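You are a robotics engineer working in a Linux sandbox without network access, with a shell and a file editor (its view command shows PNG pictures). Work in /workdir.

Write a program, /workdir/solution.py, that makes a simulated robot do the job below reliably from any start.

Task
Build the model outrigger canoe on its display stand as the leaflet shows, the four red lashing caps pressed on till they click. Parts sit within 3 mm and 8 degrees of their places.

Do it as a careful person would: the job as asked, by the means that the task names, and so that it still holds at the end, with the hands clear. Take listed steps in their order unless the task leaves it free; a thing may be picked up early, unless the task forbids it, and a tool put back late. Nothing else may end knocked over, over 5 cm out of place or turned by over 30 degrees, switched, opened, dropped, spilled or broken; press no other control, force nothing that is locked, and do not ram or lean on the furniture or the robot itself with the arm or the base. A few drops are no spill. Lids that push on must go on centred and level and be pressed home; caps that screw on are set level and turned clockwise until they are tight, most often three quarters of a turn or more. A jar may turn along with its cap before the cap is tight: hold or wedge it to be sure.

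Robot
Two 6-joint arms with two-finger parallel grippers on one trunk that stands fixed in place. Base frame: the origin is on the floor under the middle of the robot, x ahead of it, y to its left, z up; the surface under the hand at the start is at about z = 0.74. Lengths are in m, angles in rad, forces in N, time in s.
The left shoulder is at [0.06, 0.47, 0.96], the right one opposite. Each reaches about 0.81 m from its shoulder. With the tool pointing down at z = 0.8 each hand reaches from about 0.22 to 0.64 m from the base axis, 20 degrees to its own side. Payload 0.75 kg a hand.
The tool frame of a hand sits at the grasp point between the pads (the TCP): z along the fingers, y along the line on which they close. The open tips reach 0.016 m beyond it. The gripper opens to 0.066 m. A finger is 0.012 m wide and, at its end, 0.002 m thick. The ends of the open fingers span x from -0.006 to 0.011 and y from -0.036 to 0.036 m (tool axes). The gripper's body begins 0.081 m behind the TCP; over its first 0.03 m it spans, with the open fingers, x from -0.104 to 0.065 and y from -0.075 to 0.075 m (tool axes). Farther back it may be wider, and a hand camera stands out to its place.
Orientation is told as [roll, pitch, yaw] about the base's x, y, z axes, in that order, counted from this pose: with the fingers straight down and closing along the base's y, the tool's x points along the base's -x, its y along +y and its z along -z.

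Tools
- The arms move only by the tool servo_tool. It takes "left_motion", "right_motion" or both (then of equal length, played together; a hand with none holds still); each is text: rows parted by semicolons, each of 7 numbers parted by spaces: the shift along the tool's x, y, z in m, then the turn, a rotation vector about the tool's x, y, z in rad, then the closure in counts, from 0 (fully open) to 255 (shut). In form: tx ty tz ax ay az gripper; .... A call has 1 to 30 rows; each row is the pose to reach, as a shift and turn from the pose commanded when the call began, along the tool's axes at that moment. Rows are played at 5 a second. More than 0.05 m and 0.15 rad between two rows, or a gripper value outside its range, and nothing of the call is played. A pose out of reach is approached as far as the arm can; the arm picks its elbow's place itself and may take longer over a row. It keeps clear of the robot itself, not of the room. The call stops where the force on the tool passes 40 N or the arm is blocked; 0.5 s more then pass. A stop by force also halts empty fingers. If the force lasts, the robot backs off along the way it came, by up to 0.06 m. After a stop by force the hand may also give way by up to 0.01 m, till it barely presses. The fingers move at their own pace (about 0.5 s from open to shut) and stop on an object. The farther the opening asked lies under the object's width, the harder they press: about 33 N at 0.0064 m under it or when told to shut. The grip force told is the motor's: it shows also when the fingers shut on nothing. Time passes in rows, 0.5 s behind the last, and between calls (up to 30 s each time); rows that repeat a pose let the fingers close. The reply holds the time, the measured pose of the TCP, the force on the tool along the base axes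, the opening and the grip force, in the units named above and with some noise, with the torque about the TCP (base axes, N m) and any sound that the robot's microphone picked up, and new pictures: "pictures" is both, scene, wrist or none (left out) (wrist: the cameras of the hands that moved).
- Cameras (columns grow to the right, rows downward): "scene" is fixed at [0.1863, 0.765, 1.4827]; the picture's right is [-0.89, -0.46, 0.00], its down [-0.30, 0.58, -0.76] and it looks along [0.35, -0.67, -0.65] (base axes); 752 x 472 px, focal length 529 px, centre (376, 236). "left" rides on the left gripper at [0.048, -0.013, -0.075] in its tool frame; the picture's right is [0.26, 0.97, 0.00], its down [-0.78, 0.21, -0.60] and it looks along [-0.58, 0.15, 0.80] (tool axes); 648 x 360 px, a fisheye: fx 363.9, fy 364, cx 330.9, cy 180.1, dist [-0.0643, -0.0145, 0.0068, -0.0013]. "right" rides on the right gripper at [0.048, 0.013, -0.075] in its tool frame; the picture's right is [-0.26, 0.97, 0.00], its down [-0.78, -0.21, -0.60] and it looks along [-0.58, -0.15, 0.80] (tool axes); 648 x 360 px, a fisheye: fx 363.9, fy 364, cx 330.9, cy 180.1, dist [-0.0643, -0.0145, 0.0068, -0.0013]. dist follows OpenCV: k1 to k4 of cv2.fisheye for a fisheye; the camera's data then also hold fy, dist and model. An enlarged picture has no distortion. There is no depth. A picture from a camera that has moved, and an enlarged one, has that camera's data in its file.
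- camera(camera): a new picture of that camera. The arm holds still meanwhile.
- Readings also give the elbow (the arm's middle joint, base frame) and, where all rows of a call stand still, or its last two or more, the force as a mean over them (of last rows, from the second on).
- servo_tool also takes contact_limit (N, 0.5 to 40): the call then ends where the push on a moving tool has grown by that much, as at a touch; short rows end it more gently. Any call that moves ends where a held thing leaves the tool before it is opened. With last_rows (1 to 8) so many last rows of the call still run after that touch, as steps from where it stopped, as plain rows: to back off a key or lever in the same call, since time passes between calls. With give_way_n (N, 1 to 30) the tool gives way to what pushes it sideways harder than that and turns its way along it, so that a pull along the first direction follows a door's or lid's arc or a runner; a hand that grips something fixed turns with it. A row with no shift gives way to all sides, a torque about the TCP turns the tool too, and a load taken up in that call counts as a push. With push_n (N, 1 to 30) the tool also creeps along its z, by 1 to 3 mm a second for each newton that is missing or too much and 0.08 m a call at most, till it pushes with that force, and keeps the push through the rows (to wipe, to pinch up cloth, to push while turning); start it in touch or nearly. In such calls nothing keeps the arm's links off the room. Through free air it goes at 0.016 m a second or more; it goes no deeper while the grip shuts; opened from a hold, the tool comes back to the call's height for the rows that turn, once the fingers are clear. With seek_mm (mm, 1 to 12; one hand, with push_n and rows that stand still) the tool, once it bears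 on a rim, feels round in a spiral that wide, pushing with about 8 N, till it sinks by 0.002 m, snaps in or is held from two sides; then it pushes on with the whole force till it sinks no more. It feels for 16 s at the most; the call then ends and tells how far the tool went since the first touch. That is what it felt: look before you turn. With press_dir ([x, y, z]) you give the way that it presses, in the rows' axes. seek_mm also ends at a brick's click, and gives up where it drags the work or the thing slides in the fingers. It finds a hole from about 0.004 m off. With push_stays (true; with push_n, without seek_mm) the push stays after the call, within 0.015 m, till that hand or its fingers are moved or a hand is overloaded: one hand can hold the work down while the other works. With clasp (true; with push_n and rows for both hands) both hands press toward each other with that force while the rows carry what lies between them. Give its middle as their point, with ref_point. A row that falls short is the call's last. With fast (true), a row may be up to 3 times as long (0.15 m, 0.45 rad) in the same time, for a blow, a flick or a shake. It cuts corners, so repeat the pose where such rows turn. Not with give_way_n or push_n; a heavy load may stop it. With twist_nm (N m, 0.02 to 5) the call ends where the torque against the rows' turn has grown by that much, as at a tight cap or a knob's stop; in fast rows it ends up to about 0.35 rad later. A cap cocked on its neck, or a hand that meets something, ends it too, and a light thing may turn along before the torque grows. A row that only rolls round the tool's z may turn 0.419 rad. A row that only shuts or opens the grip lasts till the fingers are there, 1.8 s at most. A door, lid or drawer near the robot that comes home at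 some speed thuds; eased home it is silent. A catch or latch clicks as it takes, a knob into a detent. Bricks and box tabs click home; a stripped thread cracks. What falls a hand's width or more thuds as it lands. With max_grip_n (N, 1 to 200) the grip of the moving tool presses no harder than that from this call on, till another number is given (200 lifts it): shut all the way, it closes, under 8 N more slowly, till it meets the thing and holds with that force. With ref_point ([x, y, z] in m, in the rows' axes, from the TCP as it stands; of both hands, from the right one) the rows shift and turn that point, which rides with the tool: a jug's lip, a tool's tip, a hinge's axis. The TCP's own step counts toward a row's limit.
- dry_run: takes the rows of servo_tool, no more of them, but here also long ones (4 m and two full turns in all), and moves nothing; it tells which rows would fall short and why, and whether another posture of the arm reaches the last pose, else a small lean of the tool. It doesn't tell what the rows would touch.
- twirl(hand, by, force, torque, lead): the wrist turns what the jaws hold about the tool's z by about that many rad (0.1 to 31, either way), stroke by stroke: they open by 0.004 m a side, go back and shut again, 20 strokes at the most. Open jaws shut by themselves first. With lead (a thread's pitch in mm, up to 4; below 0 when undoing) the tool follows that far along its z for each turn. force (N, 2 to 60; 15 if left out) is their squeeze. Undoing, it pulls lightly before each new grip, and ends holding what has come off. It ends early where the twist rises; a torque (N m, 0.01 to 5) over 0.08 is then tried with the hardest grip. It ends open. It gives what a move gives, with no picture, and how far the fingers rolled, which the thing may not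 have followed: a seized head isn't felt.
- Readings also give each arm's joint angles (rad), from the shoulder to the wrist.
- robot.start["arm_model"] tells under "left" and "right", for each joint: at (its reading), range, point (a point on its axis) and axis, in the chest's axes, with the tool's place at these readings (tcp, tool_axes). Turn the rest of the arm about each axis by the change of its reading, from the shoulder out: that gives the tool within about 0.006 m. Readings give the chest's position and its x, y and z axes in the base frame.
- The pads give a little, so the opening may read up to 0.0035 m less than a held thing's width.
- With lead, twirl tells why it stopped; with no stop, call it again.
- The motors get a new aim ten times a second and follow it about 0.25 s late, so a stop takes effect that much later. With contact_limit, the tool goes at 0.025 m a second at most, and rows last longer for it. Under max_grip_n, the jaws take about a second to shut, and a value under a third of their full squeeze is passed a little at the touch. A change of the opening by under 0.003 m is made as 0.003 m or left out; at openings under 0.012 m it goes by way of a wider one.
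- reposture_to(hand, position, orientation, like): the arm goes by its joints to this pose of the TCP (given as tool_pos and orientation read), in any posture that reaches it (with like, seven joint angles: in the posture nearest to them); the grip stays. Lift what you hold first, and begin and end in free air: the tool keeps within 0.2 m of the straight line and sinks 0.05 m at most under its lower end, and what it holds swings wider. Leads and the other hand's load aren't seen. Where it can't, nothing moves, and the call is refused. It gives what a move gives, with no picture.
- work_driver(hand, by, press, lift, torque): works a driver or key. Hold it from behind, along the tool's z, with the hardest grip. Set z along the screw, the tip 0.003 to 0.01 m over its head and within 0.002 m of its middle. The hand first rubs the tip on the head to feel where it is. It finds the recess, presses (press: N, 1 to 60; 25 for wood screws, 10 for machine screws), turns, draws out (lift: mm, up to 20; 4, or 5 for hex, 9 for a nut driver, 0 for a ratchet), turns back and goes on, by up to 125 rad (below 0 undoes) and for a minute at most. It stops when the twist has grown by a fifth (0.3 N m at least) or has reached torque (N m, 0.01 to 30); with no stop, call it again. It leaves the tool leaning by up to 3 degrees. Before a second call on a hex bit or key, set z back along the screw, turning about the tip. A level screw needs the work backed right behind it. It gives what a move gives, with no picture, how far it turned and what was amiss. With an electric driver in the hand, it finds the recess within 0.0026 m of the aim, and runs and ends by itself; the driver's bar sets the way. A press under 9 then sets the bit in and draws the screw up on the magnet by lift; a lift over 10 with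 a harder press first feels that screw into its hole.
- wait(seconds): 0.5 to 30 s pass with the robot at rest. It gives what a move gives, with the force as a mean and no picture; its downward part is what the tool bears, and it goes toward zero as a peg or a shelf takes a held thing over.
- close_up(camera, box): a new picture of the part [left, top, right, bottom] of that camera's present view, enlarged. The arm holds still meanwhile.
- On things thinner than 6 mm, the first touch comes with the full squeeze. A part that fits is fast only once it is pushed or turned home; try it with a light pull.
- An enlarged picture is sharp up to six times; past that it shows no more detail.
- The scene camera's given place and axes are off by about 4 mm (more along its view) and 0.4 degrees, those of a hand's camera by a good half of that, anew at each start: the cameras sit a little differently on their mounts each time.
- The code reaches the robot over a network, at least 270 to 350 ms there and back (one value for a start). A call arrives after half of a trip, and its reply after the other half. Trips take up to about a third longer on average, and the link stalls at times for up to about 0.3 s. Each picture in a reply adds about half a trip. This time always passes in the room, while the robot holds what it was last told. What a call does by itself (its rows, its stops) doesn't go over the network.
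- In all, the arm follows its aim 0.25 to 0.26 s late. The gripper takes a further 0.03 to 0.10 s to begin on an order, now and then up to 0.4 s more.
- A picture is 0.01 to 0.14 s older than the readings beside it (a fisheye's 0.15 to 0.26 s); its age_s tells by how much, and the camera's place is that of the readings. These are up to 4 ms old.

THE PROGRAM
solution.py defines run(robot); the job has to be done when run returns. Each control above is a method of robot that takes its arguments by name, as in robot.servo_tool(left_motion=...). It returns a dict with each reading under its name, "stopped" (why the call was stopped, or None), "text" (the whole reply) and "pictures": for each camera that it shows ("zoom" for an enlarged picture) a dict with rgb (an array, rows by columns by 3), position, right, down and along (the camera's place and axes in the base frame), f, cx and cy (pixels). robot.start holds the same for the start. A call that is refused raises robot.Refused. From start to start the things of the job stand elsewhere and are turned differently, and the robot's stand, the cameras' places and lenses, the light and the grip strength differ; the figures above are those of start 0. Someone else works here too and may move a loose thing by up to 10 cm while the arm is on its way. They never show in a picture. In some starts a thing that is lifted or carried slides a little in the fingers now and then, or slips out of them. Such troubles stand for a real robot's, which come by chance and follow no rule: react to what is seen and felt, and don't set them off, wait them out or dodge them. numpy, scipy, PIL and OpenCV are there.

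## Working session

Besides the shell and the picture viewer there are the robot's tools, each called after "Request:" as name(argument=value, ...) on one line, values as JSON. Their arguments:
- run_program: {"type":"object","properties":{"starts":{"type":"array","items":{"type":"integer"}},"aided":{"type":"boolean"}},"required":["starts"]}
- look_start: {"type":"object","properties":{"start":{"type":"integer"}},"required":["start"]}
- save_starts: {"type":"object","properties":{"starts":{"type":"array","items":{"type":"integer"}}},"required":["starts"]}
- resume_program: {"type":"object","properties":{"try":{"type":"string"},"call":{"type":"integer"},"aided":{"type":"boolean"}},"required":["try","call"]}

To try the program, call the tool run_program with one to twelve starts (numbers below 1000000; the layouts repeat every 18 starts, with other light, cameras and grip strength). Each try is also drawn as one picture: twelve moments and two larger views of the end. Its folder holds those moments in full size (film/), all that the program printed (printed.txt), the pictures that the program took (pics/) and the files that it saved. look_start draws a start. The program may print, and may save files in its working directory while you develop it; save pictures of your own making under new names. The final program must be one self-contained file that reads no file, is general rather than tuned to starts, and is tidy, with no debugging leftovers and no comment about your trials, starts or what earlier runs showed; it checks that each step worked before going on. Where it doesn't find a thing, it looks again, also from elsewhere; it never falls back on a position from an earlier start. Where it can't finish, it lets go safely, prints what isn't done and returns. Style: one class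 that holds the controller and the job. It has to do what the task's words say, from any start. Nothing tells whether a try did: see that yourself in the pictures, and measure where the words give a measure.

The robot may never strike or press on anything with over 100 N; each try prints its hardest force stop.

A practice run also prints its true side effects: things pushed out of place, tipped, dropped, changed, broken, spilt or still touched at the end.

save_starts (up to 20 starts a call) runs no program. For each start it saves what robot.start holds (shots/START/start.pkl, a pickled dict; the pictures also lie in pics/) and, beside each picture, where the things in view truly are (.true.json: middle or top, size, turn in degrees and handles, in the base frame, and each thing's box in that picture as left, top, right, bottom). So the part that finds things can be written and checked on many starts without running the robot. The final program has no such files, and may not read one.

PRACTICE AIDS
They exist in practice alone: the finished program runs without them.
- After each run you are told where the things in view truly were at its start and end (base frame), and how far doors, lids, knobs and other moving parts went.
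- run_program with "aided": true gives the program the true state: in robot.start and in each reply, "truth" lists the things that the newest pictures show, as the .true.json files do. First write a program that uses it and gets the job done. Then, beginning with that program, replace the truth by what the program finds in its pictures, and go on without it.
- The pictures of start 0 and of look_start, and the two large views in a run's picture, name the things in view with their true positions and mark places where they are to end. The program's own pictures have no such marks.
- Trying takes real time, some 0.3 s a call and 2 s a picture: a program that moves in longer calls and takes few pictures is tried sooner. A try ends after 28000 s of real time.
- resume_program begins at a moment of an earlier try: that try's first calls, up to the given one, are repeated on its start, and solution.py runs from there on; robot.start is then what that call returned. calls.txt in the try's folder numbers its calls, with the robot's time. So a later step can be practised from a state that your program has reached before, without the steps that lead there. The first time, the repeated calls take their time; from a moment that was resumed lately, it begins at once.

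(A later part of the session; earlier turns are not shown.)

```bash
cd /workdir; cat src/fit.py
```

```text
from seek import *

SUBSETS = [list(joints) for count in range(6) for joints in itertools.combinations((0, 2, 3, 4, 5), count)]
# While the shoulder goes down, the elbow is aimed a little the same way, so that their friction does not add up to a force stop.
ELBOW_ALONG = np.eye(6)[2] * 0.5e-3
# A push of this many newtons or more is given as a short shove, since the robot stops it if it lasts.
FIRM = 26
PUSHES = (6, 9, 12, 15, 18, 21, 24, 28, 32, 37, 42, 48)


class Fit(Seek):
    # -------------------------------------------------------------- fitting a part

    def rel(self, step):
        d = untwist(inverse(self.goal(step)) @ self.pose(step.thing))
        return np.r_[d[:3] * 1e3, np.degrees(d[3:])].round(1)

    def misses(self, step):
        """How far each of a part's joints is from being home."""
        return apply(inverse(self.goal(step)) @ self.pose(step.thing), step.points) - step.points

    def height(self, step):
        return self.misses(step)[:, 2].max()

    def above(self, step, height):
        """The tool's pose that has the held part this high over its place."""
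        return self.goal(step) @ frame(p=Z * height) @ inverse(step.thing.T)

    def watch(self, step, hand, across=()):
        """Brings the other hand's camera to see the joints from another side; gives the way it then looks."""
        other, T = OTHER[hand], self.above(step, 0)
        skin = step.thing.form.skin[cKDTree(step.points).query(step.thing.form.skin)[0] < 0.014]
        points = np.concatenate([*[apply(shifted(self.goal(step), Z * (step.depth + z)), step.points) for z in (0, 0.003, 0.006, 0.01)],
                                 apply(self.pose(step.thing), thinned(skin, 8 * len(step.points)))])
        busy = np.concatenate([self.arm_cloud(hand, self.solve(hand, shifted(T, Z * z)), 0.03, self.load(hand)) for z in (0, 0.05)])
        own = unit(points.mean(0) - (T @ self.arms[hand].camera.T)[:3, 3])
        self.peer(other, points, (0.2, 0.36), busy=busy, across=[own, *across], without=[step.thing])
        return unit(points.mean(0) - self.pose(self.arms[other].camera)[:3, 3])

    def unseen(self, step, hand):
        return self.arms[hand].load is step.thing and self.blind(step, hand, step.thing.T, self.opening(hand))

    def inspect(self, step, hand):
        """Fits a part and those that hold it to both hands' pictures; gives the scores, a row for each picture."""
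        things = [step.thing, *{id(host): host.thing for host in step.hosts}.values()]
        fingers = self.fingers(self.arms[hand]) if self.arms[hand].load else []
        points = np.concatenate([apply(self.pose(step.thing), step.points), apply(shifted(self.goal(step), Z * step.depth), step.points)])
        scores = np.full((2, len(things)), np.nan)
        for row, side, first in zip(scores, (hand, OTHER[hand]), (int(self.unseen(step, hand)), 0)):
            row[first:] = self.look(self.arms[side].camera, things[first:] + fingers, points, 0.035)[:len(things) - first]
        self.note("  insp", *scores.round(2), "rel", self.rel(step))
        return scores

    def make_sure(self, step, hand, thorough=False):
        """Inspects a part, after a search in pictures of the whole of it if that is asked for or the inspection leaves a doubt."""
        if not thorough:
            scores = self.inspect(step, hand)
            if not (scores[:, 0] < FAIR).any():
                return scores
        whole = self.regain(step.thing, [self.arms[side].camera for side in (hand, OTHER[hand])])
        if thorough or whole.any():
            scores = self.inspect(step, hand)
        scores[:, 0] = np.where(whole > GOOD, whole, scores[:, 0])
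        return scores

    def stir(self, step, shift, turn):
        """Allows for the stand and the parts that hold this one having been nudged."""
        self.loosen(self.the("stand"), [0.7 * shift, 0.7 * shift, 0], [0, 0, 0.7 * turn])
        for host in step.hosts:
            self.loosen(host.thing, np.array([0.7, 0.7, 0.3]) * shift, np.array([0.3, 0.3, 0.7]) * turn)

    def hover_turn(self, step, hand):
        """Chooses which way round a symmetric part goes in."""
        thing, points, width = step.thing, self.cloud(), self.arms[hand].grasp.width
        turns = KINDS[thing.kind].turns
        tools = self.goal(step) @ turns @ inverse(thing.T)
        costs = self.awkwardness(hand, tools, width, step.depth + 0.02) + [min(9, self.tightness(hand, T, width, points)) for T in tools]
        if costs.min() >= 9 and self.clearance(hand, self.solve(hand, tools[costs.argmin()]), points, width + 4 * MM) < 0 or np.isinf(costs.min()):
            self.set_aside(hand)
            raise Setback("the %s can't go in as it is held" % thing.kind)
        self.rename(thing, inverse(turns[costs.argmin()]))

    def present(self, step, hand, views):
        """Brings the held part over its place, and has the other hand's camera see it there from so many sides."""
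        rays, good = [], 0
        for _ in range(3 + views):
            if not good:
                self.hover_turn(step, hand)
                self.carry(hand, shifted(self.goal(step), Z * (step.depth + 0.02)))
                self.loosen_grip(hand)
                self.stir(step, 0.4, 0.002)
            rays = [*[0.6 * ray for ray in rays], self.watch(step, hand, rays)]
            scores = self.make_sure(step, hand, not good and step.thing.form.radius > LONG)
            if (scores[:, 1:] < POOR).all():
                self.stir(step, 5, 0.03)
                scores = self.make_sure(step, hand)
            if (scores[:, 1:] < POOR).all():
                self.lose(self.the("stand"), "the stand is not where it was")
            good = good + 1 if scores[1, 0] > FAIR and not (scores < POOR).any() and angle(self.tool(hand), self.above(step, 0)) < 0.15 else 0
            if good == views:
                return
        if not (scores[:, 0] > FAIR).any():
            self.set_aside(hand)
            raise Setback("the %s can't be made out in the hand" % step.kind)

    def to_go(self, hand, T, point):
        """The twist (at a point of the tool, base axes) that takes the tool to T, and its change per joint."""
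        W = self.tool(hand)
        miss = np.r_[apply(T, point) - apply(W, point), untwist(T @ inverse(W))[3:]]
        return miss, adjoint(shifted(W, -apply(W, point))) @ jacobian(hand, self.joints(hand))

    def trim(self, hand, T, point, tilt, spin):
        """Turns as few joints as will do, till a dip by the shoulder alone would take a point of the tool to where it is at T."""
        weights = 1 / np.array([0.5 * MM, 0.5 * MM, 1, tilt, tilt, spin])
        for _ in range(7):
            miss, J = self.to_go(hand, T, point)
            dip = J[:, 1] / J[2, 1]
            miss, J = (miss - dip * miss[2]) * weights, (J - np.outer(dip, J[2])) * weights[:, None]
            ways = np.zeros((len(SUBSETS), 6))
            for way, joints in zip(ways[1:], SUBSETS[1:]):
                way[joints] = np.linalg.lstsq(J[:, joints], miss, rcond=None)[0]
            costs = ((miss - ways @ J.T) ** 2).sum(1) + 0.35 * (ways != 0) @ ((J * JITTER) ** 2).sum(0) + ((ways / 0.06) ** 2).sum(1)
            if norm(miss) < 1.1 or costs.argmin() == 0:
                break
            self.inch(hand, ways[costs.argmin()])
            if self.to_go(hand, T, point)[0][2] > -1.7 * MM:
                self.slide(hand, shifted(T, Z * 0.0055), 0.05)
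        self.note("  trimmed", _, miss.round(1), round(self.to_go(hand, T, point)[0][2] * -1e3, 1))

    def dip(self, hand, T, point):
        arm, q, (miss, J) = self.arms[hand], self.joints(hand), self.to_go(hand, T, point)
        way = np.eye(6)[1] * miss[2] / J[2, 1]
        self.send(hand, [tool_at(hand, q + way - self.lag(arm, q, np.sign(way) + ELBOW_ALONG))])

    def wiggle(self, step, hand, height, radius):
        T, centre = self.above(step, height), apply(self.pose(step.thing), step.points.mean(0))
        sway = 8 * radius * (len(step.points) > 1)
        path = [frame(rotation(Z * sway * math.sin(2.3 * a)), centre + radius * np.array([math.cos(a), math.sin(a), 0])) @ shifted(T, -centre)
                for a in np.arange(9) * np.pi / 4]
        self.play(hand, [self.solve(hand, W) for W in (*path, T)], 0.05, learn=False)

    def sunk_to(self, step, hand):
        """How high the held part is over its place; beyond the cradles it can tip the boat instead of going in, which only pictures show."""
        memory = self.remember()
        if step.hosts[0].kind == "hull" and abs(step.T[0, 3]) > 0.1:
            hull = step.hosts[0]
            cradle = self.pose(hull.thing) @ frame(p=hull.points[int(step.T[0, 3] > 0)])
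            self.loosen(hull.thing, 0.3, [0.004, 0.025, 0.004], cradle)
            self.loosen(step.thing, 0.3, [0.003, 0.008, 0.003], self.pads(hand))
            self.inspect(step, hand)
        height = self.height(step)
        self.restore(memory)
        return height

    def lower(self, step, hand, radii):
        """Lowers the held part into its joints, circling with these radii where it sticks on their rims; tells whether it got home."""
        aim = min(step.depth, self.height(step)) - 3.5 * MM
        self.dip(hand, self.above(step, aim), apply(step.thing.T, step.points.mean(0)))
        while True:
            height = self.sunk_to(step, hand)
            self.note("  down", round(aim * 1e3, 1), self.rel(step), round(height * 1e3, 1))
            if height < 1.1 * MM:
                return True
            if height - aim > 2.8 * MM:
                for radius in radii if height > step.depth - 3 * MM else (1, 1.8, 2.6):
                    self.wiggle(step, hand, height - 3 * MM, radius * MM)
                    aim = self.sunk_to(step, hand)
                    self.note("  wiggle", radius, self.rel(step), round(aim * 1e3, 1))
                    if aim < max(height - 1.7 * MM, 1.1 * MM):
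                        break
                else:
                    return height < 2 * MM
                if aim < 1.1 * MM:
                    return True
            if aim < -2.4 * MM:
                return height < 2 * MM
            aim = max(aim - 4 * MM, -2.5 * MM)
            self.slide(hand, self.above(step, aim), 0.03, learn=False)

    def insert(self, step, hand, attempt):
        """Aims the held part at its joints and lowers it; tells whether it is home."""
        grasp, heard, wary = self.arms[hand].grasp, self.clicks, attempt < 2
        for height in (0.009, 0.0045):
            self.slide(hand, self.above(step, step.depth + height), 0.05)
        scores = self.make_sure(step, hand)
        if (scores[:, 0] < POOR).all() or wary and (scores[1] < POOR).any():
            return False
        spin = 0.5 * MM / max(norm(step.points[0] - step.points[-1]) / 2, 0.02)
        self.trim(hand, self.above(step, step.depth - 0.5 * MM), apply(step.thing.T, step.points.mean(0)), 0.015, spin)
        home = self.lower(step, hand, () if wary and norm(grasp.point - step.points.mean(0)) > 0.035 else (1, 1.8, 2.6)[:attempt + 1])
        self.loosen_grip(hand)
        self.stir(step, 0.4, 0.002)
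        scores = self.make_sure(step, hand)
        if 1.6 * MM < self.height(step) < step.depth - 3 * MM:
            home = self.lower(step, hand, ())
        elif self.height(step) > 1.6 * MM:
            home = False
        step.clicked = self.clicks > heard
        doubtful = wary and ((scores[1, 1:] < POOR).all() or norm(self.misses(step)[:, :2], axis=1).max() > 3.2 * MM)
        return step.clicked or not doubtful and (home or self.sunk_to(step, hand) < 1.6 * MM)

    def fit(self, step, hand):
        """Fits the held part; as long as it doesn't go in, it is lifted and looked at afresh."""
        arm = self.arms[hand]
        for _ in range(3):
            self.present(step, hand, 1 + (step.attempts > 0 or self.unseen(step, hand)))
            step.attempts += 1
            if self.insert(step, hand, step.attempts - 1):
                return
            self.slide(hand, shifted(self.tool(hand), Z * max(step.depth + 0.014 - self.height(step), 0)), 0.04, learn=False)
            self.stir(step, 1, 0.004)
            self.covariance[arm.wobble_at, arm.wobble_at] += np.diag(WOBBLE) ** 2
        step.failures.append((hand, inverse(step.thing.T)))
        raise Setback("the %s did not go in" % step.kind)

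    def in_place(self, step):
        """Tells whether a part sits home; one that is down in its joints can't truly be beside them."""
        goal, W, misses = self.goal(step), self.pose(step.thing), self.misses(step)
        turns = KINDS[step.kind].turns
        turned = min(angle(goal @ turn, W) for turn in turns) if len(turns) <= 2 else math.acos(min(1, goal[:3, 2] @ W[:3, 2]))
        return step.clicked or misses[:, 2].max() < 2.4 * MM and norm(misses, axis=1).max() < 4 * MM and turned < 0.125

    def shows(self, step, hand):
        """Tells whether both hands' pictures show a part that has been left on the stand."""
        joint = frame(p=apply(self.pose(step.thing), step.points.mean(0)))
        self.loosen(step.thing, [0.7, 0.7, 1.5], 0.035 if len(step.points) == 1 else 0.015, joint)
        self.stir(step, 0.4, 0.002)
        return (self.make_sure(step, hand, step.thing.form.radius > LONG and len(step.points) == 1)[:, 0] > FAIR).any()

    def reconsider(self, step):
        """Takes a close look with both hands at a part that has been left in its place, from other sides if need be."""
        points, seen = np.array([self.middle(step.thing), *apply(self.pose(step.thing), step.points)]), []
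        for _ in range(3):
            rays = []
            for hand in sorted(HANDS, key=lambda hand: norm(SHOULDER[hand] - points[0])):
                self.peer(hand, points, np.add((0.18, 0.34), step.thing.form.radius / 2), across=rays, unlike=seen, without=[step.thing])
                rays.append(unit(points[0] - self.pose(self.arms[hand].camera)[:3, 3]))
            if self.shows(step, hand):
                return
            seen = [0.6 * ray for ray in rays]
        self.lose(step.thing, "the %s has left its place" % step.kind, fallen=True)

    def face(self, thing, views):
        """Finds which way the tiki looks, from up to so many sides."""
        yaws, scores, rays = np.radians(np.arange(0, 360, 3)), 0, []
        drawn = ~thing.form.edges[:, 3].any(1)
        marks = Record(**{**vars(thing.form), "edges": thing.form.edges[drawn], "sharp": thing.form.sharp[drawn]})
        for i in range(views):
            middle = self.middle(thing)
            hand = HANDS[int(middle[1] < 0) ^ (i % 2 and abs(middle[1]) < 0.2)]
            self.retire(OTHER[hand])
            if not self.peer(hand, middle + np.outer([-0.01, 0.015], Z), (0.13, 0.26), across=[0.8 * Z], unlike=rays, without=[thing]):
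                continue
            camera = self.arms[hand].camera
            rays.append(unit((middle - self.pose(camera)[:3, 3]) * [1, 1, 0]))
            view = self.photograph(camera, apply(self.pose(thing), thing.form.corners))
            self.match(view, [thing])
            T, covers = inverse(self.pose(camera)) @ self.pose(thing), [cover[1:] for cover in self.covers(view) if cover[0] is not thing]
            lines = [outline(view, marks, T @ placed(yaw=yaw), covers, 400) for yaw in yaws]
            gain = view.f * MM / T[2, 3]
            scores = scores + np.array([(closeness(view, line.pixels, line.normals, 1.5 + 0.4 * gain) - 0.35).sum() * 4 / gain for line in lines])
            self.note("  face", hand, rays[-1], round(scores.max()), scores.argmax() * 3, round(np.roll(scores, -scores.argmax())[8:-8].max()))
            if scores.max() > 20 + max(0, np.roll(scores, -scores.argmax())[8:-8].max()):
                self.rename(thing, placed(yaw=yaws[scores.argmax()]))
                self.loosen(thing, 0.2, [0.003, 0.003, 0.04])
                self.match(view, [thing])
                return True
        return False

    def pressing_poses(self, caps):
        """A pose for each hand on its cap, such that the two keep clear of each other."""
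        tops = {hand: apply(self.pose(cap), Z * 0.016) for hand, cap in caps.items()}
        points, pairs = self.cloud(), []
        for cost, T in itertools.islice(self.poke_poses("left", tops["left"], points), 25):
            busy = np.concatenate([self.arm_cloud("left", self.solve("left", shifted(T, Z * z)), 0.03) for z in (-0.01, 0.03)])
            for more, W in itertools.islice(self.poke_poses("right", tops["right"], points), 25):
                if self.clearance("right", self.solve("right", W), busy, 0.02) > 0.025:
                    pairs.append((cost + more, {"left": T, "right": W}))
                    break
            if len(pairs) > 5:
                break
        if not pairs:
            raise Setback("no room to press the caps")
        return min(pairs, key=lambda pair: pair[0])[1]

    def lean_on(self, hand, q, force, aside=0):
        """Pushes down, and with the force aside, near the posture q, by aiming each joint beyond it as its share of the push demands."""
        arm, shoulder = self.arms[hand], np.eye(6)[1]
        q = np.where(shoulder, np.maximum(self.joints(hand), q), q)
        push = (aside - force * Z) @ self.frames(hand, q)[-1][:3, :3]
        aim = q + jacobian(hand, q + arm.offset).T @ np.r_[push, np.cross(TIP, push)] / STIFFNESS - self.lag(arm, q, shoulder + ELBOW_ALONG)
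        self.send(hand, [between(self.aim(hand), tool_at(hand, aim), share) for share in ((0.5, 1, 1) if force < FIRM else (1, 1, 1))])

    def press(self, steps, clicks):
        """Presses the two caps on the hull or on the float till so many clicks have been heard in all.

        While one hand presses, the other bears on its cap just enough to keep the boat from tipping.
        """
        steps = dict(zip(HANDS, sorted(steps, key=lambda step: -self.middle(step.thing)[1])))
        poses = self.pressing_poses({hand: step.thing for hand, step in steps.items()})
        self.make_room("left", [poses["left"], shifted(poses["left"], Z * 0.03)])
        for hand, step in steps.items():
            arm, T = self.arms[hand], inverse(self.pose(step.thing)) @ poses[hand]
            self.travel(hand, shifted(poses[hand], Z * 0.025), 0)
            for height in (0.01, 0.005):
                self.stir(step, 0.5, 0.002)
                self.look(arm.camera, [step.thing, step.hosts[0].thing, *self.fingers(arm)], self.middle(step.thing), 0.04)
                poses[hand] = self.pose(step.thing) @ T
                self.slide(hand, shifted(poses[hand], Z * height), 0.05)
        for hand in HANDS:
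            self.trim(hand, poses[hand], TIP, 0.04, 0.1)
        for hand in HANDS:
            self.dip(hand, poses[hand], TIP)
        touch, heights = {hand: self.joints(hand) for hand in HANDS}, {hand: [self.tool(hand)[2, 3]] for hand in HANDS}

        def bear(hand, force, stiffness=0):
            """A cap that is drawn aside tilts and doesn't click, so the hand pushes back by so many N for each mm that it has drifted."""
            heard, drift = self.clicks, self.to_go(hand, poses[hand], TIP)[0][:3] * [1, 1, 0]
            with contextlib.suppress(Setback):
                self.lean_on(hand, touch[hand], force, drift * min(stiffness / MM, 0.3 * abs(force) / (norm(drift) + 1e-9)))
            for side in HANDS:
                heights[side] = [*heights[side][-2:], self.tool(side)[2, 3]]
            for _ in range(heard, self.clicks):
                steps[min(HANDS, key=lambda side: (steps[side].clicked, heights[side][-1] - heights[side][0]))].clicked = True
            miss = self.to_go(hand, poses[hand], TIP)[0][:3]
            self.note("  press", hand, force, (miss * -1e3).round(1), self.reading[hand + "_contact_force"])
            if norm([*miss[:2], max(miss[2], 0)]) > 7 * MM:
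                raise Setback("the %s hand slid off its cap" % hand)

        try:
            for again, hand in itertools.product((False, True), HANDS):
                for i, force in enumerate(PUSHES):
                    if self.clicks >= clicks or steps[hand].clicked and not again:
                        break
                    if i % 3 == 0 or force > FIRM:
                        bear(OTHER[hand], 3 + 0.3 * min(force, 36))
                    bear(hand, force, (0.6, 1.5)[i % 2])
                    if force > FIRM or steps[hand].clicked and not again:
                        bear(hand, 7)
        finally:
            for force, hand in itertools.product((3, -3), HANDS):
                self.lean_on(hand, touch[hand], force)
            for hand in HANDS:
                self.slide(hand, shifted(poses[hand], Z * 0.03))
        if self.clicks < clicks:
            raise Setback("a cap has not clicked")
```

```bash
cd /workdir; cat src/job.py
```

```text
from fit import *

# After so many seconds nothing new is begun.
PATIENCE = 5500


class Job(Fit):
    # -------------------------------------------------------------- bringing the stand within reach

    @staticmethod
    def stand_gaps(poses, points, with_hull):
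        """For each pose of the stand, the gap between the points and its board, and the hull's place on it if asked."""
        points = points[np.unique((points[:, :2] / 0.006).round(), axis=0, return_index=True)[1], :2]
        local = (points - poses[:, None, :2, 3]) @ poses[:, :2, :2]
        gaps = (np.abs(local) - TOPS["stand"][:2]).max(2)
        if with_hull:
            gaps = np.minimum(gaps, (np.abs(local - [0, 0.055]) - [0.205, 0.022]).max(2))
        return gaps.min(1, initial=1)

    def work_cost(self, poses, points):
        """How badly the stand would suit the work: it should lie across, near the front, between the arms and with room around it."""
        x, y = poses[:, :2, 3].T
        return (np.maximum(x - self.front, 4 * (self.front - x)) / 0.06 + (y / 0.09) ** 2 + np.arcsin(np.abs(poses[:, 0, 0]).clip(0, 1)) / 0.3
                + np.clip(1 - self.stand_gaps(poses, points, True) / 0.035, 0, 1.3))

    def best_drag(self, hands, without=()):
        """The best way for one of the hands to drag the stand, were these things gone."""
        stand = self.the("stand")
        W, grasps, solid = self.pose(stand), KINDS["stand"].grasps, self.cloud([stand, *without])
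        riders = np.concatenate([solid, *[apply(self.pose(thing), thing.form.skin) for thing in self.things if thing.parent is stand]])
        turns = (np.pi / 2 - heading(W)) % np.pi - np.array([0, np.pi])
        moves = itertools.product(np.linspace(0, self.front - W[0, 3], 13), (0, 0.02, -0.02, 0.05, -0.05, 0.08, -0.08, 0.12, -0.12, -0.16),
                                  [turn * share for turn in turns if abs(turn) < 1.9 for share in (1, 0.7, 0.35)] + [0])
        paths = np.array([[frame(rotation(Z * turn * share) @ W[:3, :3], W[:3, 3] + np.array([x, y, 0]) * share) for share in np.linspace(0, 1, 9)]
                          for x, y, turn in moves])
        points = solid[norm(solid[:, :2] - W[:2, 3] + [0.1, 0], axis=1) < 0.45]
        gaps = np.array([self.stand_gaps(paths[:, i], points, self.the("hull").parent is stand) for i in range(9)]).T
        costs = self.work_cost(paths[:, -1], points) + np.maximum(0, 0.5 - gaps[:, 2:].min(1) / 0.04)
        starts = {hand: self.stances("stand", W, hand, riders, 0.01)[0] for hand in hands}
        for i in np.argsort(costs):
            if (gaps[i] >= np.minimum(gaps[i, 0] - MM + 0.002 * np.arange(9), 0.007)).all():
                tools = paths[i, 2::3, None] @ np.array([grasp.T for grasp in grasps])
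                options = [(cost, hand, j) for hand in hands for j, cost in enumerate(starts[hand] + self.awkwardness(hand, tools, WIDEST, 0.01).max(0))]
                for cost, hand, j in sorted(options)[:3]:
                    if np.isfinite(cost + sum(self.tightness(hand, T, grasps[j].width, solid) for T in tools[:, j])):
                        return Record(cost=costs[i], path=paths[i], hand=hand, grasp=grasps[j], effort=cost)
        return Record(cost=np.inf, path=W[None], effort=0)

    def drag(self, path, hand, grasp):
        stand = self.the("stand")
        self.make_room(hand, path[::4] @ grasp.T)
        self.pick(stand, hand, grasp)
        self.play(hand, [self.solve(hand, shifted(W, Z * (self.pose(stand)[2, 3] - W[2, 3])) @ inverse(stand.T)) for W in path[1:]], 0.06, learn=False)
        pivot = frame(p=apply(self.tool(hand), PAD))
        self.release(hand, None)
        self.lay(stand, 3, 0.08, pivot)
        riders = [thing for thing in self.things if thing.parent is stand]
        for thing in riders:
            self.loosen(thing, 0.5, 0.005)
        self.peer(hand, apply(self.pose(stand), np.array([[0.06, 0, 0.04], [-0.06, 0, 0.04]])), (0.26, 0.36), across=[0.5 * X, 0.5 * Y])
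        if not self.look(self.arms[hand].camera, [stand, *riders[:2]])[0] > FAIR:
            self.lose(stand, "the stand is not where it was dragged")

    def clear_way(self, without=()):
        """Parks the small parts that keep the stand from a good place, as far as there is room for them."""
        stuck, board = [], self.the("stand").form.skin[::4]
        for _ in range(6):
            loose = [thing for thing in self.loose() if thing.kind not in ("hull", "float") and not any(thing is other for other in stuck)
                     and self.pose(thing)[2, 3] < TABLE + 0.015 and self.ground(self.pose(thing)[:3, 3]) == TABLE]
            best = self.best_drag(HANDS, [*without, *loose])
            if not best.cost + 0.7 < self.best_drag(HANDS, without).cost:
                return
            clouds = [apply(self.pose(thing), thing.form.skin) for thing in loose]
            gaps = [min(self.stand_gaps(best.path, points, False).min(), self.stand_gaps(best.path[-1:], points, True)[0] - 0.012) for points in clouds]
            blocks = [thing for i in np.argsort(gaps) for thing in [loose[i]] if gaps[i] < 0.008 and np.isfinite(self.access(thing)[0])]
            if not blocks:
                return
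            keep_out = np.concatenate([*[apply(W, board * 1.1) for W in best.path], apply(best.path[-1], board * [1.55, 1.2, 1])])
            if len(self.free_spots(blocks[0], self.cloud(blocks[:1]), keep_out)[0]) < 10:
                stuck.append(blocks[0])
            else:
                self.park(blocks[0], keep_out)

    def empty_hands(self, but=None):
        for hand, arm in self.arms.items():
            if arm.load and arm.load is not but:
                self.set_aside(hand)

    def make_lane(self, without=()):
        """Clears the stand's way as well as can be done, and leaves the hands empty."""
        def attempt():
            self.empty_hands()
            self.clear_way(without)

        self.try_to(attempt, tries=3)
        self.recover()
        self.empty_hands()

    def bring_stand(self, good_enough=lambda: False):
        """Drags the stand toward the robot, as far as there is room or till it is good enough."""
        stand = self.the("stand")
        for _ in range(4):
            if good_enough():
                return
            now, best = self.work_cost(self.pose(stand)[None], self.cloud([stand]))[0], self.best_drag(self.free_hands())
            self.note("drag %.2f -> %.2f" % (now, best.cost))
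            if best.cost > now - 0.45:
                return
            self.drag(best.path, best.hand, best.grasp)

    def hold_up(self, step):
        """Takes the float or the hull out of the stand's way, with the hand that is not needed for dragging."""
        stand, thing, finish = self.the("stand"), step.thing, {}
        for hand in HANDS:
            best = self.best_drag([OTHER[hand]], [thing])
            here, stand.T = stand.T, best.path[-1]
            finish[hand] = np.minimum(self.finishing(step, thing)[hand], 3 + self.leverage(step)) + 2 * min(best.cost, 20) + 0.3 * best.effort
            stand.T = here
        self.retire(self.fetch(thing, finish, 0))

    def make_way(self, step):
        """Brings the cradles for the float or the hull within easy reach."""
        def cost():
            return min(costs.min() for costs in self.finishing(step, step.thing).values())

        if step.kind == "float":
            self.bring_stand(lambda: cost() < 1.5)
            if cost() > 2.2 and step.thing.parent is None:
                self.hold_up(step)
                self.bring_stand(lambda: cost() < 1)
        else:
            if step.thing.parent is None:
                self.make_lane([step.thing])
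                self.hold_up(step)
            self.bring_stand()

    def bring_canoe(self):
        """Drags the stand on with the hull and the float on it, if it does not yet suit the work."""
        stand = self.the("stand")
        if self.work_cost(self.pose(stand)[None], self.cloud([stand]))[0] > 0.5:
            self.make_lane()
            self.bring_stand()

    # -------------------------------------------------------------- the job

    def choose(self, step):
        """Takes the loose part of the step's kind that is easiest to get at."""
        loose = [thing for thing in self.things if thing.kind == step.kind and thing.step is None]
        if not any(thing.found for thing in loose):
            self.find_again(loose[0])
        step.thing = min((thing for thing in loose if thing.found), key=lambda thing: self.access(thing)[0])
        step.thing.step = step

    def install(self, step):
        if step.thing is None:
            self.choose(step)
        thing, stand = step.thing, self.the("stand")
        self.empty_hands(thing)
        if not thing.found:
            self.find_again(thing)
        if step.kind in ("float", "hull") and thing.parent is not stand:
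            self.make_way(step)
        if step.kind == "tiki" and thing.parent is None:
            self.face(thing, 3)
        if thing.parent is stand:
            self.reconsider(step)
        if thing.parent is not stand or not self.in_place(step) and not self.carries(step):
            hand = self.fetch(thing, self.finishing(step, thing))
            self.fit(step, hand)
            self.release(hand, stand)
            if not self.shows(step, hand):
                self.reconsider(step)
        if step.kind == "tiki":
            self.face(thing, 6)
        if not self.in_place(step):
            raise Setback("the %s does not sit right" % step.kind)
        step.done = True

    def carries(self, step):
        """Tells whether other parts have been put on a step's part."""
        return any(host is step and other.thing and other.thing.parent is self.the("stand") for other in self.steps for host in other.hosts)

    def recover(self):
        """After a setback: finds out what the hands still hold, and looks for what has been lost."""
        for hand, arm in self.arms.items():
            thing = arm.load
            if thing and self.opening(hand) < max(arm.held_at - 0.012, min(0.6 * MM, arm.held_at / 2)):
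                arm.load = None
                self.forget(thing, fallen=True)
                self.slide(hand, shifted(self.tool(hand), Z * 0.03))
            elif thing is self.the("stand"):
                self.release(hand, None)
                self.forget(thing)
        for thing in self.things:
            if not thing.found and (thing.seen_at is not None or thing.kind == "stand" and thing.step):
                self.find_again(thing)

    def persist(self, action, *arguments, tries=7):
        """Does something, recovering from its setbacks."""
        for attempt in range(tries):
            if self.reading["t"] > PATIENCE:
                raise TimeoutError("the job takes too long")
            try:
                if attempt:
                    self.recover()
                return action(*arguments)
            except (Setback, ValueError, LookupError) as setback:
                self.note("SETBACK", repr(setback))
                last = setback
        raise Setback(last)

    def try_to(self, action, *arguments, tries):
        """The same for something that the rest of the job does not depend on."""
        try:
            self.persist(action, *arguments, tries=tries)
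        except Setback as setback:
            print(setback)

    def review(self):
        """Looks the canoe over from several sides, and reopens the steps whose parts are not as they should be."""
        stand, rays, doubted = self.the("stand"), [], [step for step in self.steps[1:] if step.done]
        for hand in 3 * HANDS:
            if not doubted:
                break
            self.retire(OTHER[hand])
            points = np.array([self.middle(step.thing) for step in doubted])
            size = norm(points - points.mean(0), axis=1).max()
            if self.peer(hand, points, (0.18 + 0.6 * size, 0.28 + 0.6 * size), across=rays):
                camera = self.arms[hand].camera
                rays.append(0.7 * unit(points.mean(0) - self.pose(camera)[:3, 3]))
                self.loosen(stand, [1, 1, 0.1], [0.001, 0.001, 0.004])
                self.look(camera, [stand, self.the("hull"), self.the("float")])
                for step in [step for step in doubted if unit(apply(inverse(self.pose(camera)), self.middle(step.thing))) @ unit([0, -0.15, 1]) > 0.8]:
                    self.loosen(step.thing, 0.5, 0.012 if len(step.points) == 1 else 0.004, self.pose(step.thing))
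                    score = self.look(camera, [step.thing, step.hosts[0].thing])[0]
                    self.note("review", step.kind, round(score, 2), self.rel(step))
                    if score > FAIR and self.in_place(step):
                        doubted = [other for other in doubted if other is not step]
        for step in doubted:
            step.done = False

    def build(self):
        self.persist(self.survey)
        stand, first = self.the("stand"), self.steps[0]
        stand.step, first.thing, first.done = first, stand, True
        self.snap("step0")
        self.carry_on()

    def press_caps(self):
        caps = [step for step in self.steps if step.kind == "cap" and step.done]
        for host in self.steps[2], self.steps[1]:
            pair = [cap for cap in caps if cap.hosts[0] is host]
            clicks = min(len(caps), self.clicks + sum(not cap.clicked for cap in pair))
            if len(pair) == 2 and clicks > self.clicks:
                self.try_to(self.press, pair, clicks, tries=4)

    def carry_on(self):
        stand = self.the("stand")
        for _ in range(3):
            for step in self.steps:
                if not step.done and all(host.thing and host.thing.parent is stand or host.done for host in step.hosts):
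                    self.note("-----", [other is step for other in self.steps].index(True), step.kind)
                    self.try_to(self.install, step, tries=3 if step.thing and step.thing.parent is stand else 8)
                    if step.kind == "hull" and step.done:
                        self.try_to(self.bring_canoe, tries=3)
                    if step.kind == "cap":
                        self.press_caps()
                    self.snap("step%d" % [other is step for other in self.steps].index(True))
            self.try_to(self.review, tries=3)
            if all(step.done for step in self.steps):
                return

    def let_down(self, hand):
        """Lowers what a hand holds till it bears on something, and lets go of it there."""
        with contextlib.suppress(Setback):
            self.slide(hand, self.grounded(hand, self.tool(hand)), learn=False, contact_limit=8)
        self.release(hand, None)

    def finish(self):
        """Puts down what the hands still hold, takes them clear and tells what is left to do."""
        for hand, arm in self.arms.items():
            for action in (self.set_aside, self.set_aside, self.let_down, self.retire, self.retire):
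                if arm.load or action == self.retire:
                    with contextlib.suppress(Setback):
                        action(hand)
        undone = [step.kind for step in self.steps if not step.done] + ["click of a cap"] * max(0, 4 - self.clicks)
        print("Not done: " + ", ".join(undone) if undone else "The canoe is built.")


def run(robot):
    job = Job(robot)
    try:
        job.build()
    except (Setback, TimeoutError) as reason:
        print(reason)
    finally:
        job.finish()
```

```bash
cd /workdir; sed -n 1,300p src/hands.py
```

```text
from core import *

REST = np.array([0.24, 0.42, 1.07])
# Parts of a larger radius don't fit into a close picture of their joints.
LONG = 0.035


class Hands(Core):
    def note(self, *words):
        pass

    # -------------------------------------------------------------- looking

    def look(self, camera, things, points=None, margin=0.012):
        """Photographs the points, or else the things, and fits the things to the picture."""
        if points is None:
            points = np.concatenate([apply(self.pose(thing), thing.form.corners) for thing in things])
        return self.match(self.photograph(camera, points, margin), things)

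    def viewpoint(self, hand, points, distances, busy=(), across=(), unlike=(), without=()):
        """A pose from which the hand's camera sees the points, apart from the busy points and not along the ways across."""
        arm, centre, now = self.arms[hand], np.mean(points, 0), self.joints(hand)
        ahead, options = apply(arm.camera.T, unit(np.array([0, -0.25, 1]))) - arm.camera.T[:3, 3], []
        for yaw, pitch, roll, distance in self.random.uniform([-2.4, -1.0, -0.6, distances[0]], [2.4, 0.9, 0.6, distances[1]], (500, 4)):
            R = rotation(Z * (yaw - 0.5 * SIDE[hand])) @ rotation(Y * pitch) @ rotation(X * roll) @ DOWN
            eye = centre - R @ ahead * distance
            options.append((frame(R, eye - R @ arm.camera.T[:3, 3]), eye))
        here = self.pose(arm.camera)
        if unit(apply(inverse(here), centre)) @ unit([0, -0.2, 1]) > 0.9 and distances[0] * 0.8 < norm(here[:3, 3] - centre) < distances[1] * 1.1:
            options.append((self.tool(hand), here[:3, 3]))
        rated = []
        for T, eye in options:
            q, ray = self.solve(hand, T), unit(centre - eye)
            if leeway(q) > 0.1 and q[2] > STRETCHED + 0.05 and T[0, 3] > 0.16 and ray[2] < -0.25:
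                cost = norm(centre - eye) / distances[1] + 0.1 * norm(q - now) + sum(2 * (ray @ way) ** 2 for way in across) + sum(3 * max(0, ray @ way + 0.2) ** 2 for way in unlike)
                rated.append((cost + max(0, 0.3 - leeway(q)), T, q, eye))
        bodies = [(form, W) for thing, form, W, _ in self.bodies(arm.camera)
                  if not any(thing is t for t in without) and not (thing == "finger" and norm(W[:3, 3] - self.tool(hand)[:3, 3]) < 0.04)]
        solid, best = self.obstacles(hand), (np.inf, None)
        for cost, T, q, eye in sorted(rated, key=lambda option: option[0]):
            if cost >= best[0]:
                break
            if self.clearance(hand, q, solid, self.opening(hand), self.load(hand)) > 0.025 and (
                    not len(busy) or self.clearance(hand, q, busy, WIDEST) > 0.028):
                shown = unhidden(points - eye, np.arange(len(points)), [(form, shifted(W, -eye), -1 * MM) for form, W in bodies])
                best = min(best, (cost + 3 * (1 - len(shown) / len(points)), T), key=lambda option: option[0])
        return best[1]

    def travel(self, hand, T, opening=None, insist=True):
        """Goes to T around all that is in the way, setting the fingers to the opening meanwhile; the other hand may have to yield."""
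        goal = self.solve(hand, T)
        if leeway(goal) < -0.04:
            raise Setback("out of the %s hand's reach" % hand)
        try:
            path = self.route(hand, goal, max(opening or 0, self.opening(hand)), not insist)
        except Setback:
            if not insist:
                raise
            self.retire(OTHER[hand], False)
            return self.travel(hand, T, opening, False)
        if opening is not None:
            self.arms[hand].closure = int(np.interp(opening, *CLOSURES))
        self.play(hand, path, 0.25)

    def peer(self, hand, points, distances, opening=WIDEST, **demands):
        """Takes the hand to a viewpoint, if there is one."""
        T = self.viewpoint(hand, points, distances, **demands)
        if T is not None:
            self.travel(hand, T, None if self.arms[hand].load else opening)
        return T is not None

    def retire(self, hand, insist=True):
        """Takes the hand out of the way, turned so that what it holds has room."""
        load, points = self.load(hand), self.cloud()
        poses = [frame(rotation(Z * yaw) @ DOWN, REST * [1, SIDE[hand], 1]) for yaw in (0, np.pi / 2, -np.pi / 2)]
        T = max(poses, key=lambda T: min(0.025, self.clearance(hand, self.solve(hand, T), points, WIDEST, load))) if load else poses[0]
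        if norm((self.tool(hand) - T)[:3, 3]) > 0.04:
            self.travel(hand, T, None if load else WIDEST, insist)

    # -------------------------------------------------------------- choosing grasps

    def goal(self, step):
        """Where a step's part belongs, given where the parts that hold it are."""
        frames = [self.pose(host.thing) @ inverse(host.T) @ step.T for host in step.hosts]
        points = np.array([apply(W, point) for W, point in zip(frames, step.points)])
        R = frames[0][:3, :3]
        if len(points) == 2:
            R = swing(R @ unit(step.points[1] - step.points[0]), unit(points[1] - points[0])) @ R
        return frame(R, points.mean(0) - R @ step.points.mean(0))

    def awkwardness(self, hand, T, width, lift=0.04):
        """A cost for the hand to stand at each T, go up by lift and back off, minding only its joints and the table."""
        q = self.solve(hand, T)
        room = leeway(q)
        free = (room > 0.03) & (tip_height(T, spread_for(width)) > TABLE) & (headroom(T, BODY[hand].corners) > 7 * MM)
        near = T[free]
        free[free] = np.minimum(*[leeway(self.solve(hand, shifted(near, way))) for way in (Z * lift, near[..., :3, 2] * -0.045)]) > 0
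        lean = np.arccos(np.clip(-T[..., 2, 2], -1, 1))
        return np.where(free, 3 * np.maximum(0, 0.3 - room) + 4 * np.maximum(0, STRETCHED + 0.1 - q[..., 2]) + 0.5 * lean**2, np.inf)

    def tightness(self, hand, T, width, points):
        """A cost for how near the points the hand comes at T and on its way in."""
        gap = self.clearance(hand, self.solve(hand, T), points, spread_for(width), furniture=False)
        if gap < 2.5 * MM or self.clearance(hand, self.solve(hand, T @ frame(p=Z * -0.045)), points, spread_for(width), furniture=False) < 4 * MM:
            return np.inf
        return max(0, 1 - gap / (8 * MM))

    def stances(self, name, W, hand, points, lift=0.04, askew=0):
        """For each grasp of a part at W, the least cost, and the turn of the part that has it."""
        spec = KINDS[name]
        points = points[norm(points - apply(W, spec.form.centre), axis=1) < spec.form.radius + 0.33]
        tools, widths = skewed(W @ spec.tools, spec.widths, askew)
        tools = raised(tools, widths)
        rough = self.awkwardness(hand, tools, widths, lift) + np.where(widths > WIDEST - 6 * MM, np.inf, 0)
        costs, turns = np.full(len(tools), np.inf), np.zeros(len(tools), int)
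        for i, width in enumerate(widths[:, 0]):
            for j in np.argsort(rough[i]):
                if rough[i, j] >= costs[i] - 0.1:
                    break
                costs[i], turns[i] = min((costs[i], turns[i]), (rough[i, j] + self.tightness(hand, tools[i, j], width, points), j))
        return costs, turns

    def free_hands(self, thing=None):
        return [hand for hand, arm in self.arms.items() if arm.load is None or arm.load is thing]

    def access(self, thing, without=()):
        """The cost of taking up a part, and how far askew the fingers have to come for it."""
        points = self.cloud([thing, *without])
        for askew in (0,) if thing.kind not in ("seat", "boom", "prow") or thing.parent else (0, 0.35, -0.35, 0.7, -0.7, 0.95, -0.95):
            cost = min([self.stances(thing.kind, self.pose(thing), hand, points, askew=askew)[0].min() for hand in self.free_hands(thing)], default=np.inf)
            if np.isfinite(cost):
                return cost + 3 * abs(askew), askew
        return np.inf, 0

    @staticmethod
    def leverage(step):
        """For each grasp, a cost for being beside the part's weight and far from its joints."""
        spec = KINDS[step.kind]
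        return np.array([norm((g.point - spec.weight_at)[:2]) / 0.06 + norm(g.point - step.points.mean(0)) / 0.15 for g in spec.grasps])

    def blind(self, step, hand, T, width):
        """Tells whether the single joint of a long part that is held at T is hidden from that hand's own camera."""
        form, camera = KINDS[step.kind].form, self.arms[hand].camera
        if form.radius < LONG or len(step.points) > 1:
            return False
        back = inverse(camera.T)
        points = apply(back @ T, thinned((form.skin + 0.7 * MM * form.normals)[norm(form.skin - step.points[0], axis=1) < 0.012], 40))
        covers = [(form, back @ T, -0.2 * MM), *[(finger, back @ frame(p=Y * side * width / 2), MM) for side, finger in FINGERS.items()]]
        pixels = self.pixels(camera, points)
        return len(unhidden(points, np.nonzero(((pixels > 0) & (pixels < camera.size)).all(1))[0], covers)) < 0.15 * len(points)

    def blindness(self, step, hand):
        """For each grasp, a cost for the part's being right before the lens of the hand's camera, or its joint out of sight."""
        spec = KINDS[step.kind]
        gaps = cKDTree(spec.form.skin).query([apply(grasp.T, self.arms[hand].camera.T[:3, 3]) for grasp in spec.grasps])[0]
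        return 3 * np.clip(2 - gaps / 0.023, 0, 1) + [1.2 * self.blind(step, hand, inverse(grasp.T), grasp.width) for grasp in spec.grasps]

    def free_spots(self, thing, points, keep_out=np.zeros((0, 3))):
        """Poses in which the part could be put down on the table, with a cost for each."""
        spec, (near, far, right, left) = KINDS[thing.kind], self.table
        low = cKDTree(np.concatenate([points[::3], keep_out[::3]])[:, :2])
        upright = spec.rests[0][2, 2] > 0.999
        for count in (700, 4000):
            poses = np.array([placed(x, y, TABLE / MM, yaw) @ rest for rest in spec.rests[:2] + spec.rests[:1]
                              for x, y, yaw in self.random.uniform([near / MM, right / MM, 0], [far / MM, left / MM, 7], (count, 3))])
            outline = thinned(spec.form.skin, 40) @ poses[:, :2, :3].transpose(0, 2, 1) + poses[:, None, :2, 3]
            room = np.minimum(low.query(outline, distance_upper_bound=0.06)[0].min(1), 0.06)
            free = ((outline > [near + 0.025, right]) & (outline < [far, left])).all((1, 2)) & (room > 0.018)
            if free.sum() > 40:
                break
        return poses[free], ((0.06 - room) / 0.04 + (poses[:, 2, 2] < 0.999) * 1.5 * upright)[free]

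    def pair_gap(self, spec, hand, mine, theirs):
        """The gap between the two grippers when they hold one part, the grasps given by their flat indices."""
        key = (mine, theirs)[::SIDE[hand]]
        if key not in spec.gaps:
            (A, a), (B, b) = [(spec.tools.reshape(-1, 4, 4)[i], spread_for(spec.widths[i // len(spec.turns), 0])) for i in key]
            spec.gaps[key] = -1 if A[:3, 2] @ B[:3, 2] > 0.55 or norm(apply(A, PAD) - apply(B, PAD)) < 0.018 else min(
                gripper_gap("left", apply(inverse(A) @ B, gripper_points("right", b, 5)), a),
                gripper_gap("right", apply(inverse(B) @ A, gripper_points("left", a, 5)), b))
        return spec.gaps[key]

    def plan(self, thing, finish, changes=2):
        """The cheapest way to end up holding a part, given the cost of finishing with each hand and grasp.

        Gives the cost and the first hold: hand, grasp, turn of the part, and the change of grasp that follows, if any.
        """
        spec, points, held = KINDS[thing.kind], self.cloud([thing]), getattr(thing.parent, "hand", None)
        count, askew, hands = len(spec.grasps), 0 if held else self.access(thing)[1], self.free_hands(thing)
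        if held:
            start = {held: (np.where(np.arange(count) == self.nearest_grasp(thing)[0], 0, np.inf), np.zeros(count, int))}
        else:
            start = {hand: self.stances(thing.kind, self.pose(thing), hand, points, askew=askew) for hand in hands}
        values = {hand: finish[hand] if hand in hands else np.full(count, np.inf) for hand in HANDS}
        nexts, stops = {hand: [None] * count for hand in hands}, None
        for depth in range(changes + 1):
            cost, hand, i = min((cost, hand, i) for hand in start for i, cost in enumerate(start[hand][0] + values[hand]))
            if cost < 3 * (depth + 1) or depth == changes or all(np.isinf(costs).all() for costs in values.values()):
                return cost, Record(hand=hand, grasp=spec.grasps[i], turn=spec.turns[start[hand][1][i]], change=nexts[hand][i], askew=askew)
            stops = stops or self.stops(thing, points)
            better = {hand: values[hand].copy() for hand in HANDS}
            for hand, change in itertools.product(hands, (self.relay, self.handover)):
                for i, cost, how in change(spec, hand, stops, values, points):
                    if cost < better[hand][i]:
                        better[hand][i], nexts[hand][i] = cost, how
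            values = better

    def stops(self, thing, points):
        """Poses on the table and in the air in which a part could change its grasp, with each hand's cost of each grasp there."""
        spec = KINDS[thing.kind]
        spots, costs = self.free_spots(thing, points)
        some = np.argsort(costs + 4 * np.abs(spots[:, 1, 3]) + self.random.uniform(0, 1.5, len(costs)))[:40 if len(spec.turns) > 2 else 160]
        air = np.array([frame(R, centre - R @ spec.weight_at) for R, centre in zip(
            Rotation.random(250, self.random).as_matrix(), self.random.uniform([0.27, -0.07, 0.93], [0.4, 0.07, 1.04], (250, 3)))])
        solid = cKDTree(points)
        air = air[[len(spec.turns) <= 2 and solid.query(apply(W, thinned(spec.form.skin, 40)))[0].min() > 0.05
                   and apply(W, spec.form.corners)[:, 2].min() > TABLE + 0.05 for W in air]]
        table = {hand: self.awkwardness(hand, raised(spots[some, None, None] @ spec.tools, spec.widths), spec.widths) for hand in HANDS}
        aloft = {hand: 0.3 * self.awkwardness(hand, air[:, None, None] @ spec.tools, spec.widths, 0) for hand in HANDS}
        return Record(spots=spots[some], spot_costs=costs[some], table=table, air=air, aloft=aloft)

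    def relay(self, spec, hand, stops, values, points):
        """For each of the hand's grasps, the best place to put the part down and take it anew."""
        def checked(hand, costs, spot):
            """The least of the costs (by grasp and turn) at a spot that has room for the hand."""
            for flat in np.argsort(costs, axis=None)[:6]:
                i, j = divmod(flat, costs.shape[1])
                if np.isfinite(costs[i, j]):
                    width = spec.grasps[i].width
                    cost = costs[i, j] + self.tightness(hand, raised(stops.spots[spot] @ spec.tools[i, j], width), width, points[::2])
                    if np.isfinite(cost):
                        return cost, j
            return np.inf, 0

        onward = stops.spot_costs + [min(checked(other, stops.table[other][spot] + values[other][:, None], spot)[0] for other in HANDS)
                                     for spot in range(len(stops.spots))]
        totals = stops.table[hand] + onward[:, None, None] + 2
        for i in range(len(spec.grasps)):
            for spot in np.argsort(totals[:, i].min(1))[:4]:
                cost, j = checked(hand, np.where(np.arange(len(spec.grasps))[:, None] == i, totals[spot], np.inf), spot)
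                if np.isfinite(cost):
                    yield i, cost, Record(T=stops.spots[spot] @ spec.turns[j], taker=None)
                    break

    def handover(self, spec, hand, stops, values, points):
        """For each of the hand's grasps, the best pose and grasp in which the other hand takes the part over."""
        other, turns = OTHER[hand], len(spec.turns)
        if not len(stops.air):
            return
        takes = (stops.aloft[other] + values[other][:, None]).reshape(len(stops.air), -1)
        takers = [j for j in np.argsort(takes.min(0))[:70] if np.isfinite(takes[:, j].min())]
        for i in range(len(spec.grasps) if takers else 0):
            totals, best = stops.aloft[hand][:, i, :1] + takes[:, takers] + 2, (np.inf, None)
            for k in np.argsort(totals.min(0)):
                stop = totals[:, k].argmin()
                if totals[stop, k] >= best[0]:
                    break
                gap = self.pair_gap(spec, hand, i * turns, takers[k])
                cost = totals[stop, k] + 2 * max(0, 1 - gap / (16 * MM))
                if gap > 7 * MM and cost < best[0]:
                    best = cost, Record(T=stops.air[stop], taker=spec.grasps[takers[k] // turns], turn=spec.turns[takers[k] % turns])
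            yield i, *best

    def nearest_grasp(self, thing):
        """The indices of the grasp and turn that come closest to how a part is held."""
        spec = KINDS[thing.kind]
        off = thing.T @ spec.tools
        misses = norm(off[..., :3, :3] @ PAD + off[..., :3, 3] - PAD, axis=-1) / 0.02 + norm(off[..., :3, :3] - np.eye(3), axis=(-2, -1))
        return np.unravel_index(misses.argmin(), misses.shape)

    # -------------------------------------------------------------- taking and letting go

    def rename(self, thing, turn):
        """Gives a symmetric part the frame that is turned by turn."""
        A = adjoint(inverse(turn))
        thing.T = thing.T @ turn
        self.covariance[thing.at] = A @ self.covariance[thing.at]
        self.covariance[:, thing.at] = self.covariance[:, thing.at] @ A.T

    def settle(self, hand, T, point, within, tries=4, speed=0.05):
        """Goes to T and corrects till the point (in the tool's frame) is within these mm along the base axes."""
        for _ in range(tries):
            miss = apply(self.tool(hand), point) - apply(T, point)
            if norm(miss / (np.array(within) * MM)) < 1 and angle(self.tool(hand), T) < 0.012:
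                return
            self.slide(hand, T, speed)

    def make_room(self, hand, poses, load=None):
        """Sends the other hand to its rest if it is in the way of these poses."""
        other = OTHER[hand]
        points = self.arm_cloud(other, self.joints(other), self.opening(other), self.load(other))
        if any(self.clearance(hand, self.solve(hand, T), points, WIDEST, load, furniture=False) < 0.028 for T in poses):
            self.retire(other)

    def pick(self, thing, hand, grasp, askew=0):
        arm, opening = self.arms[hand], spread_for(skewed(grasp.T, grasp.width, askew)[1])

        def stance(back):
            return raised(*skewed(self.pose(thing) @ grasp.T, grasp.width, askew)) @ frame(p=-Z * back)
```

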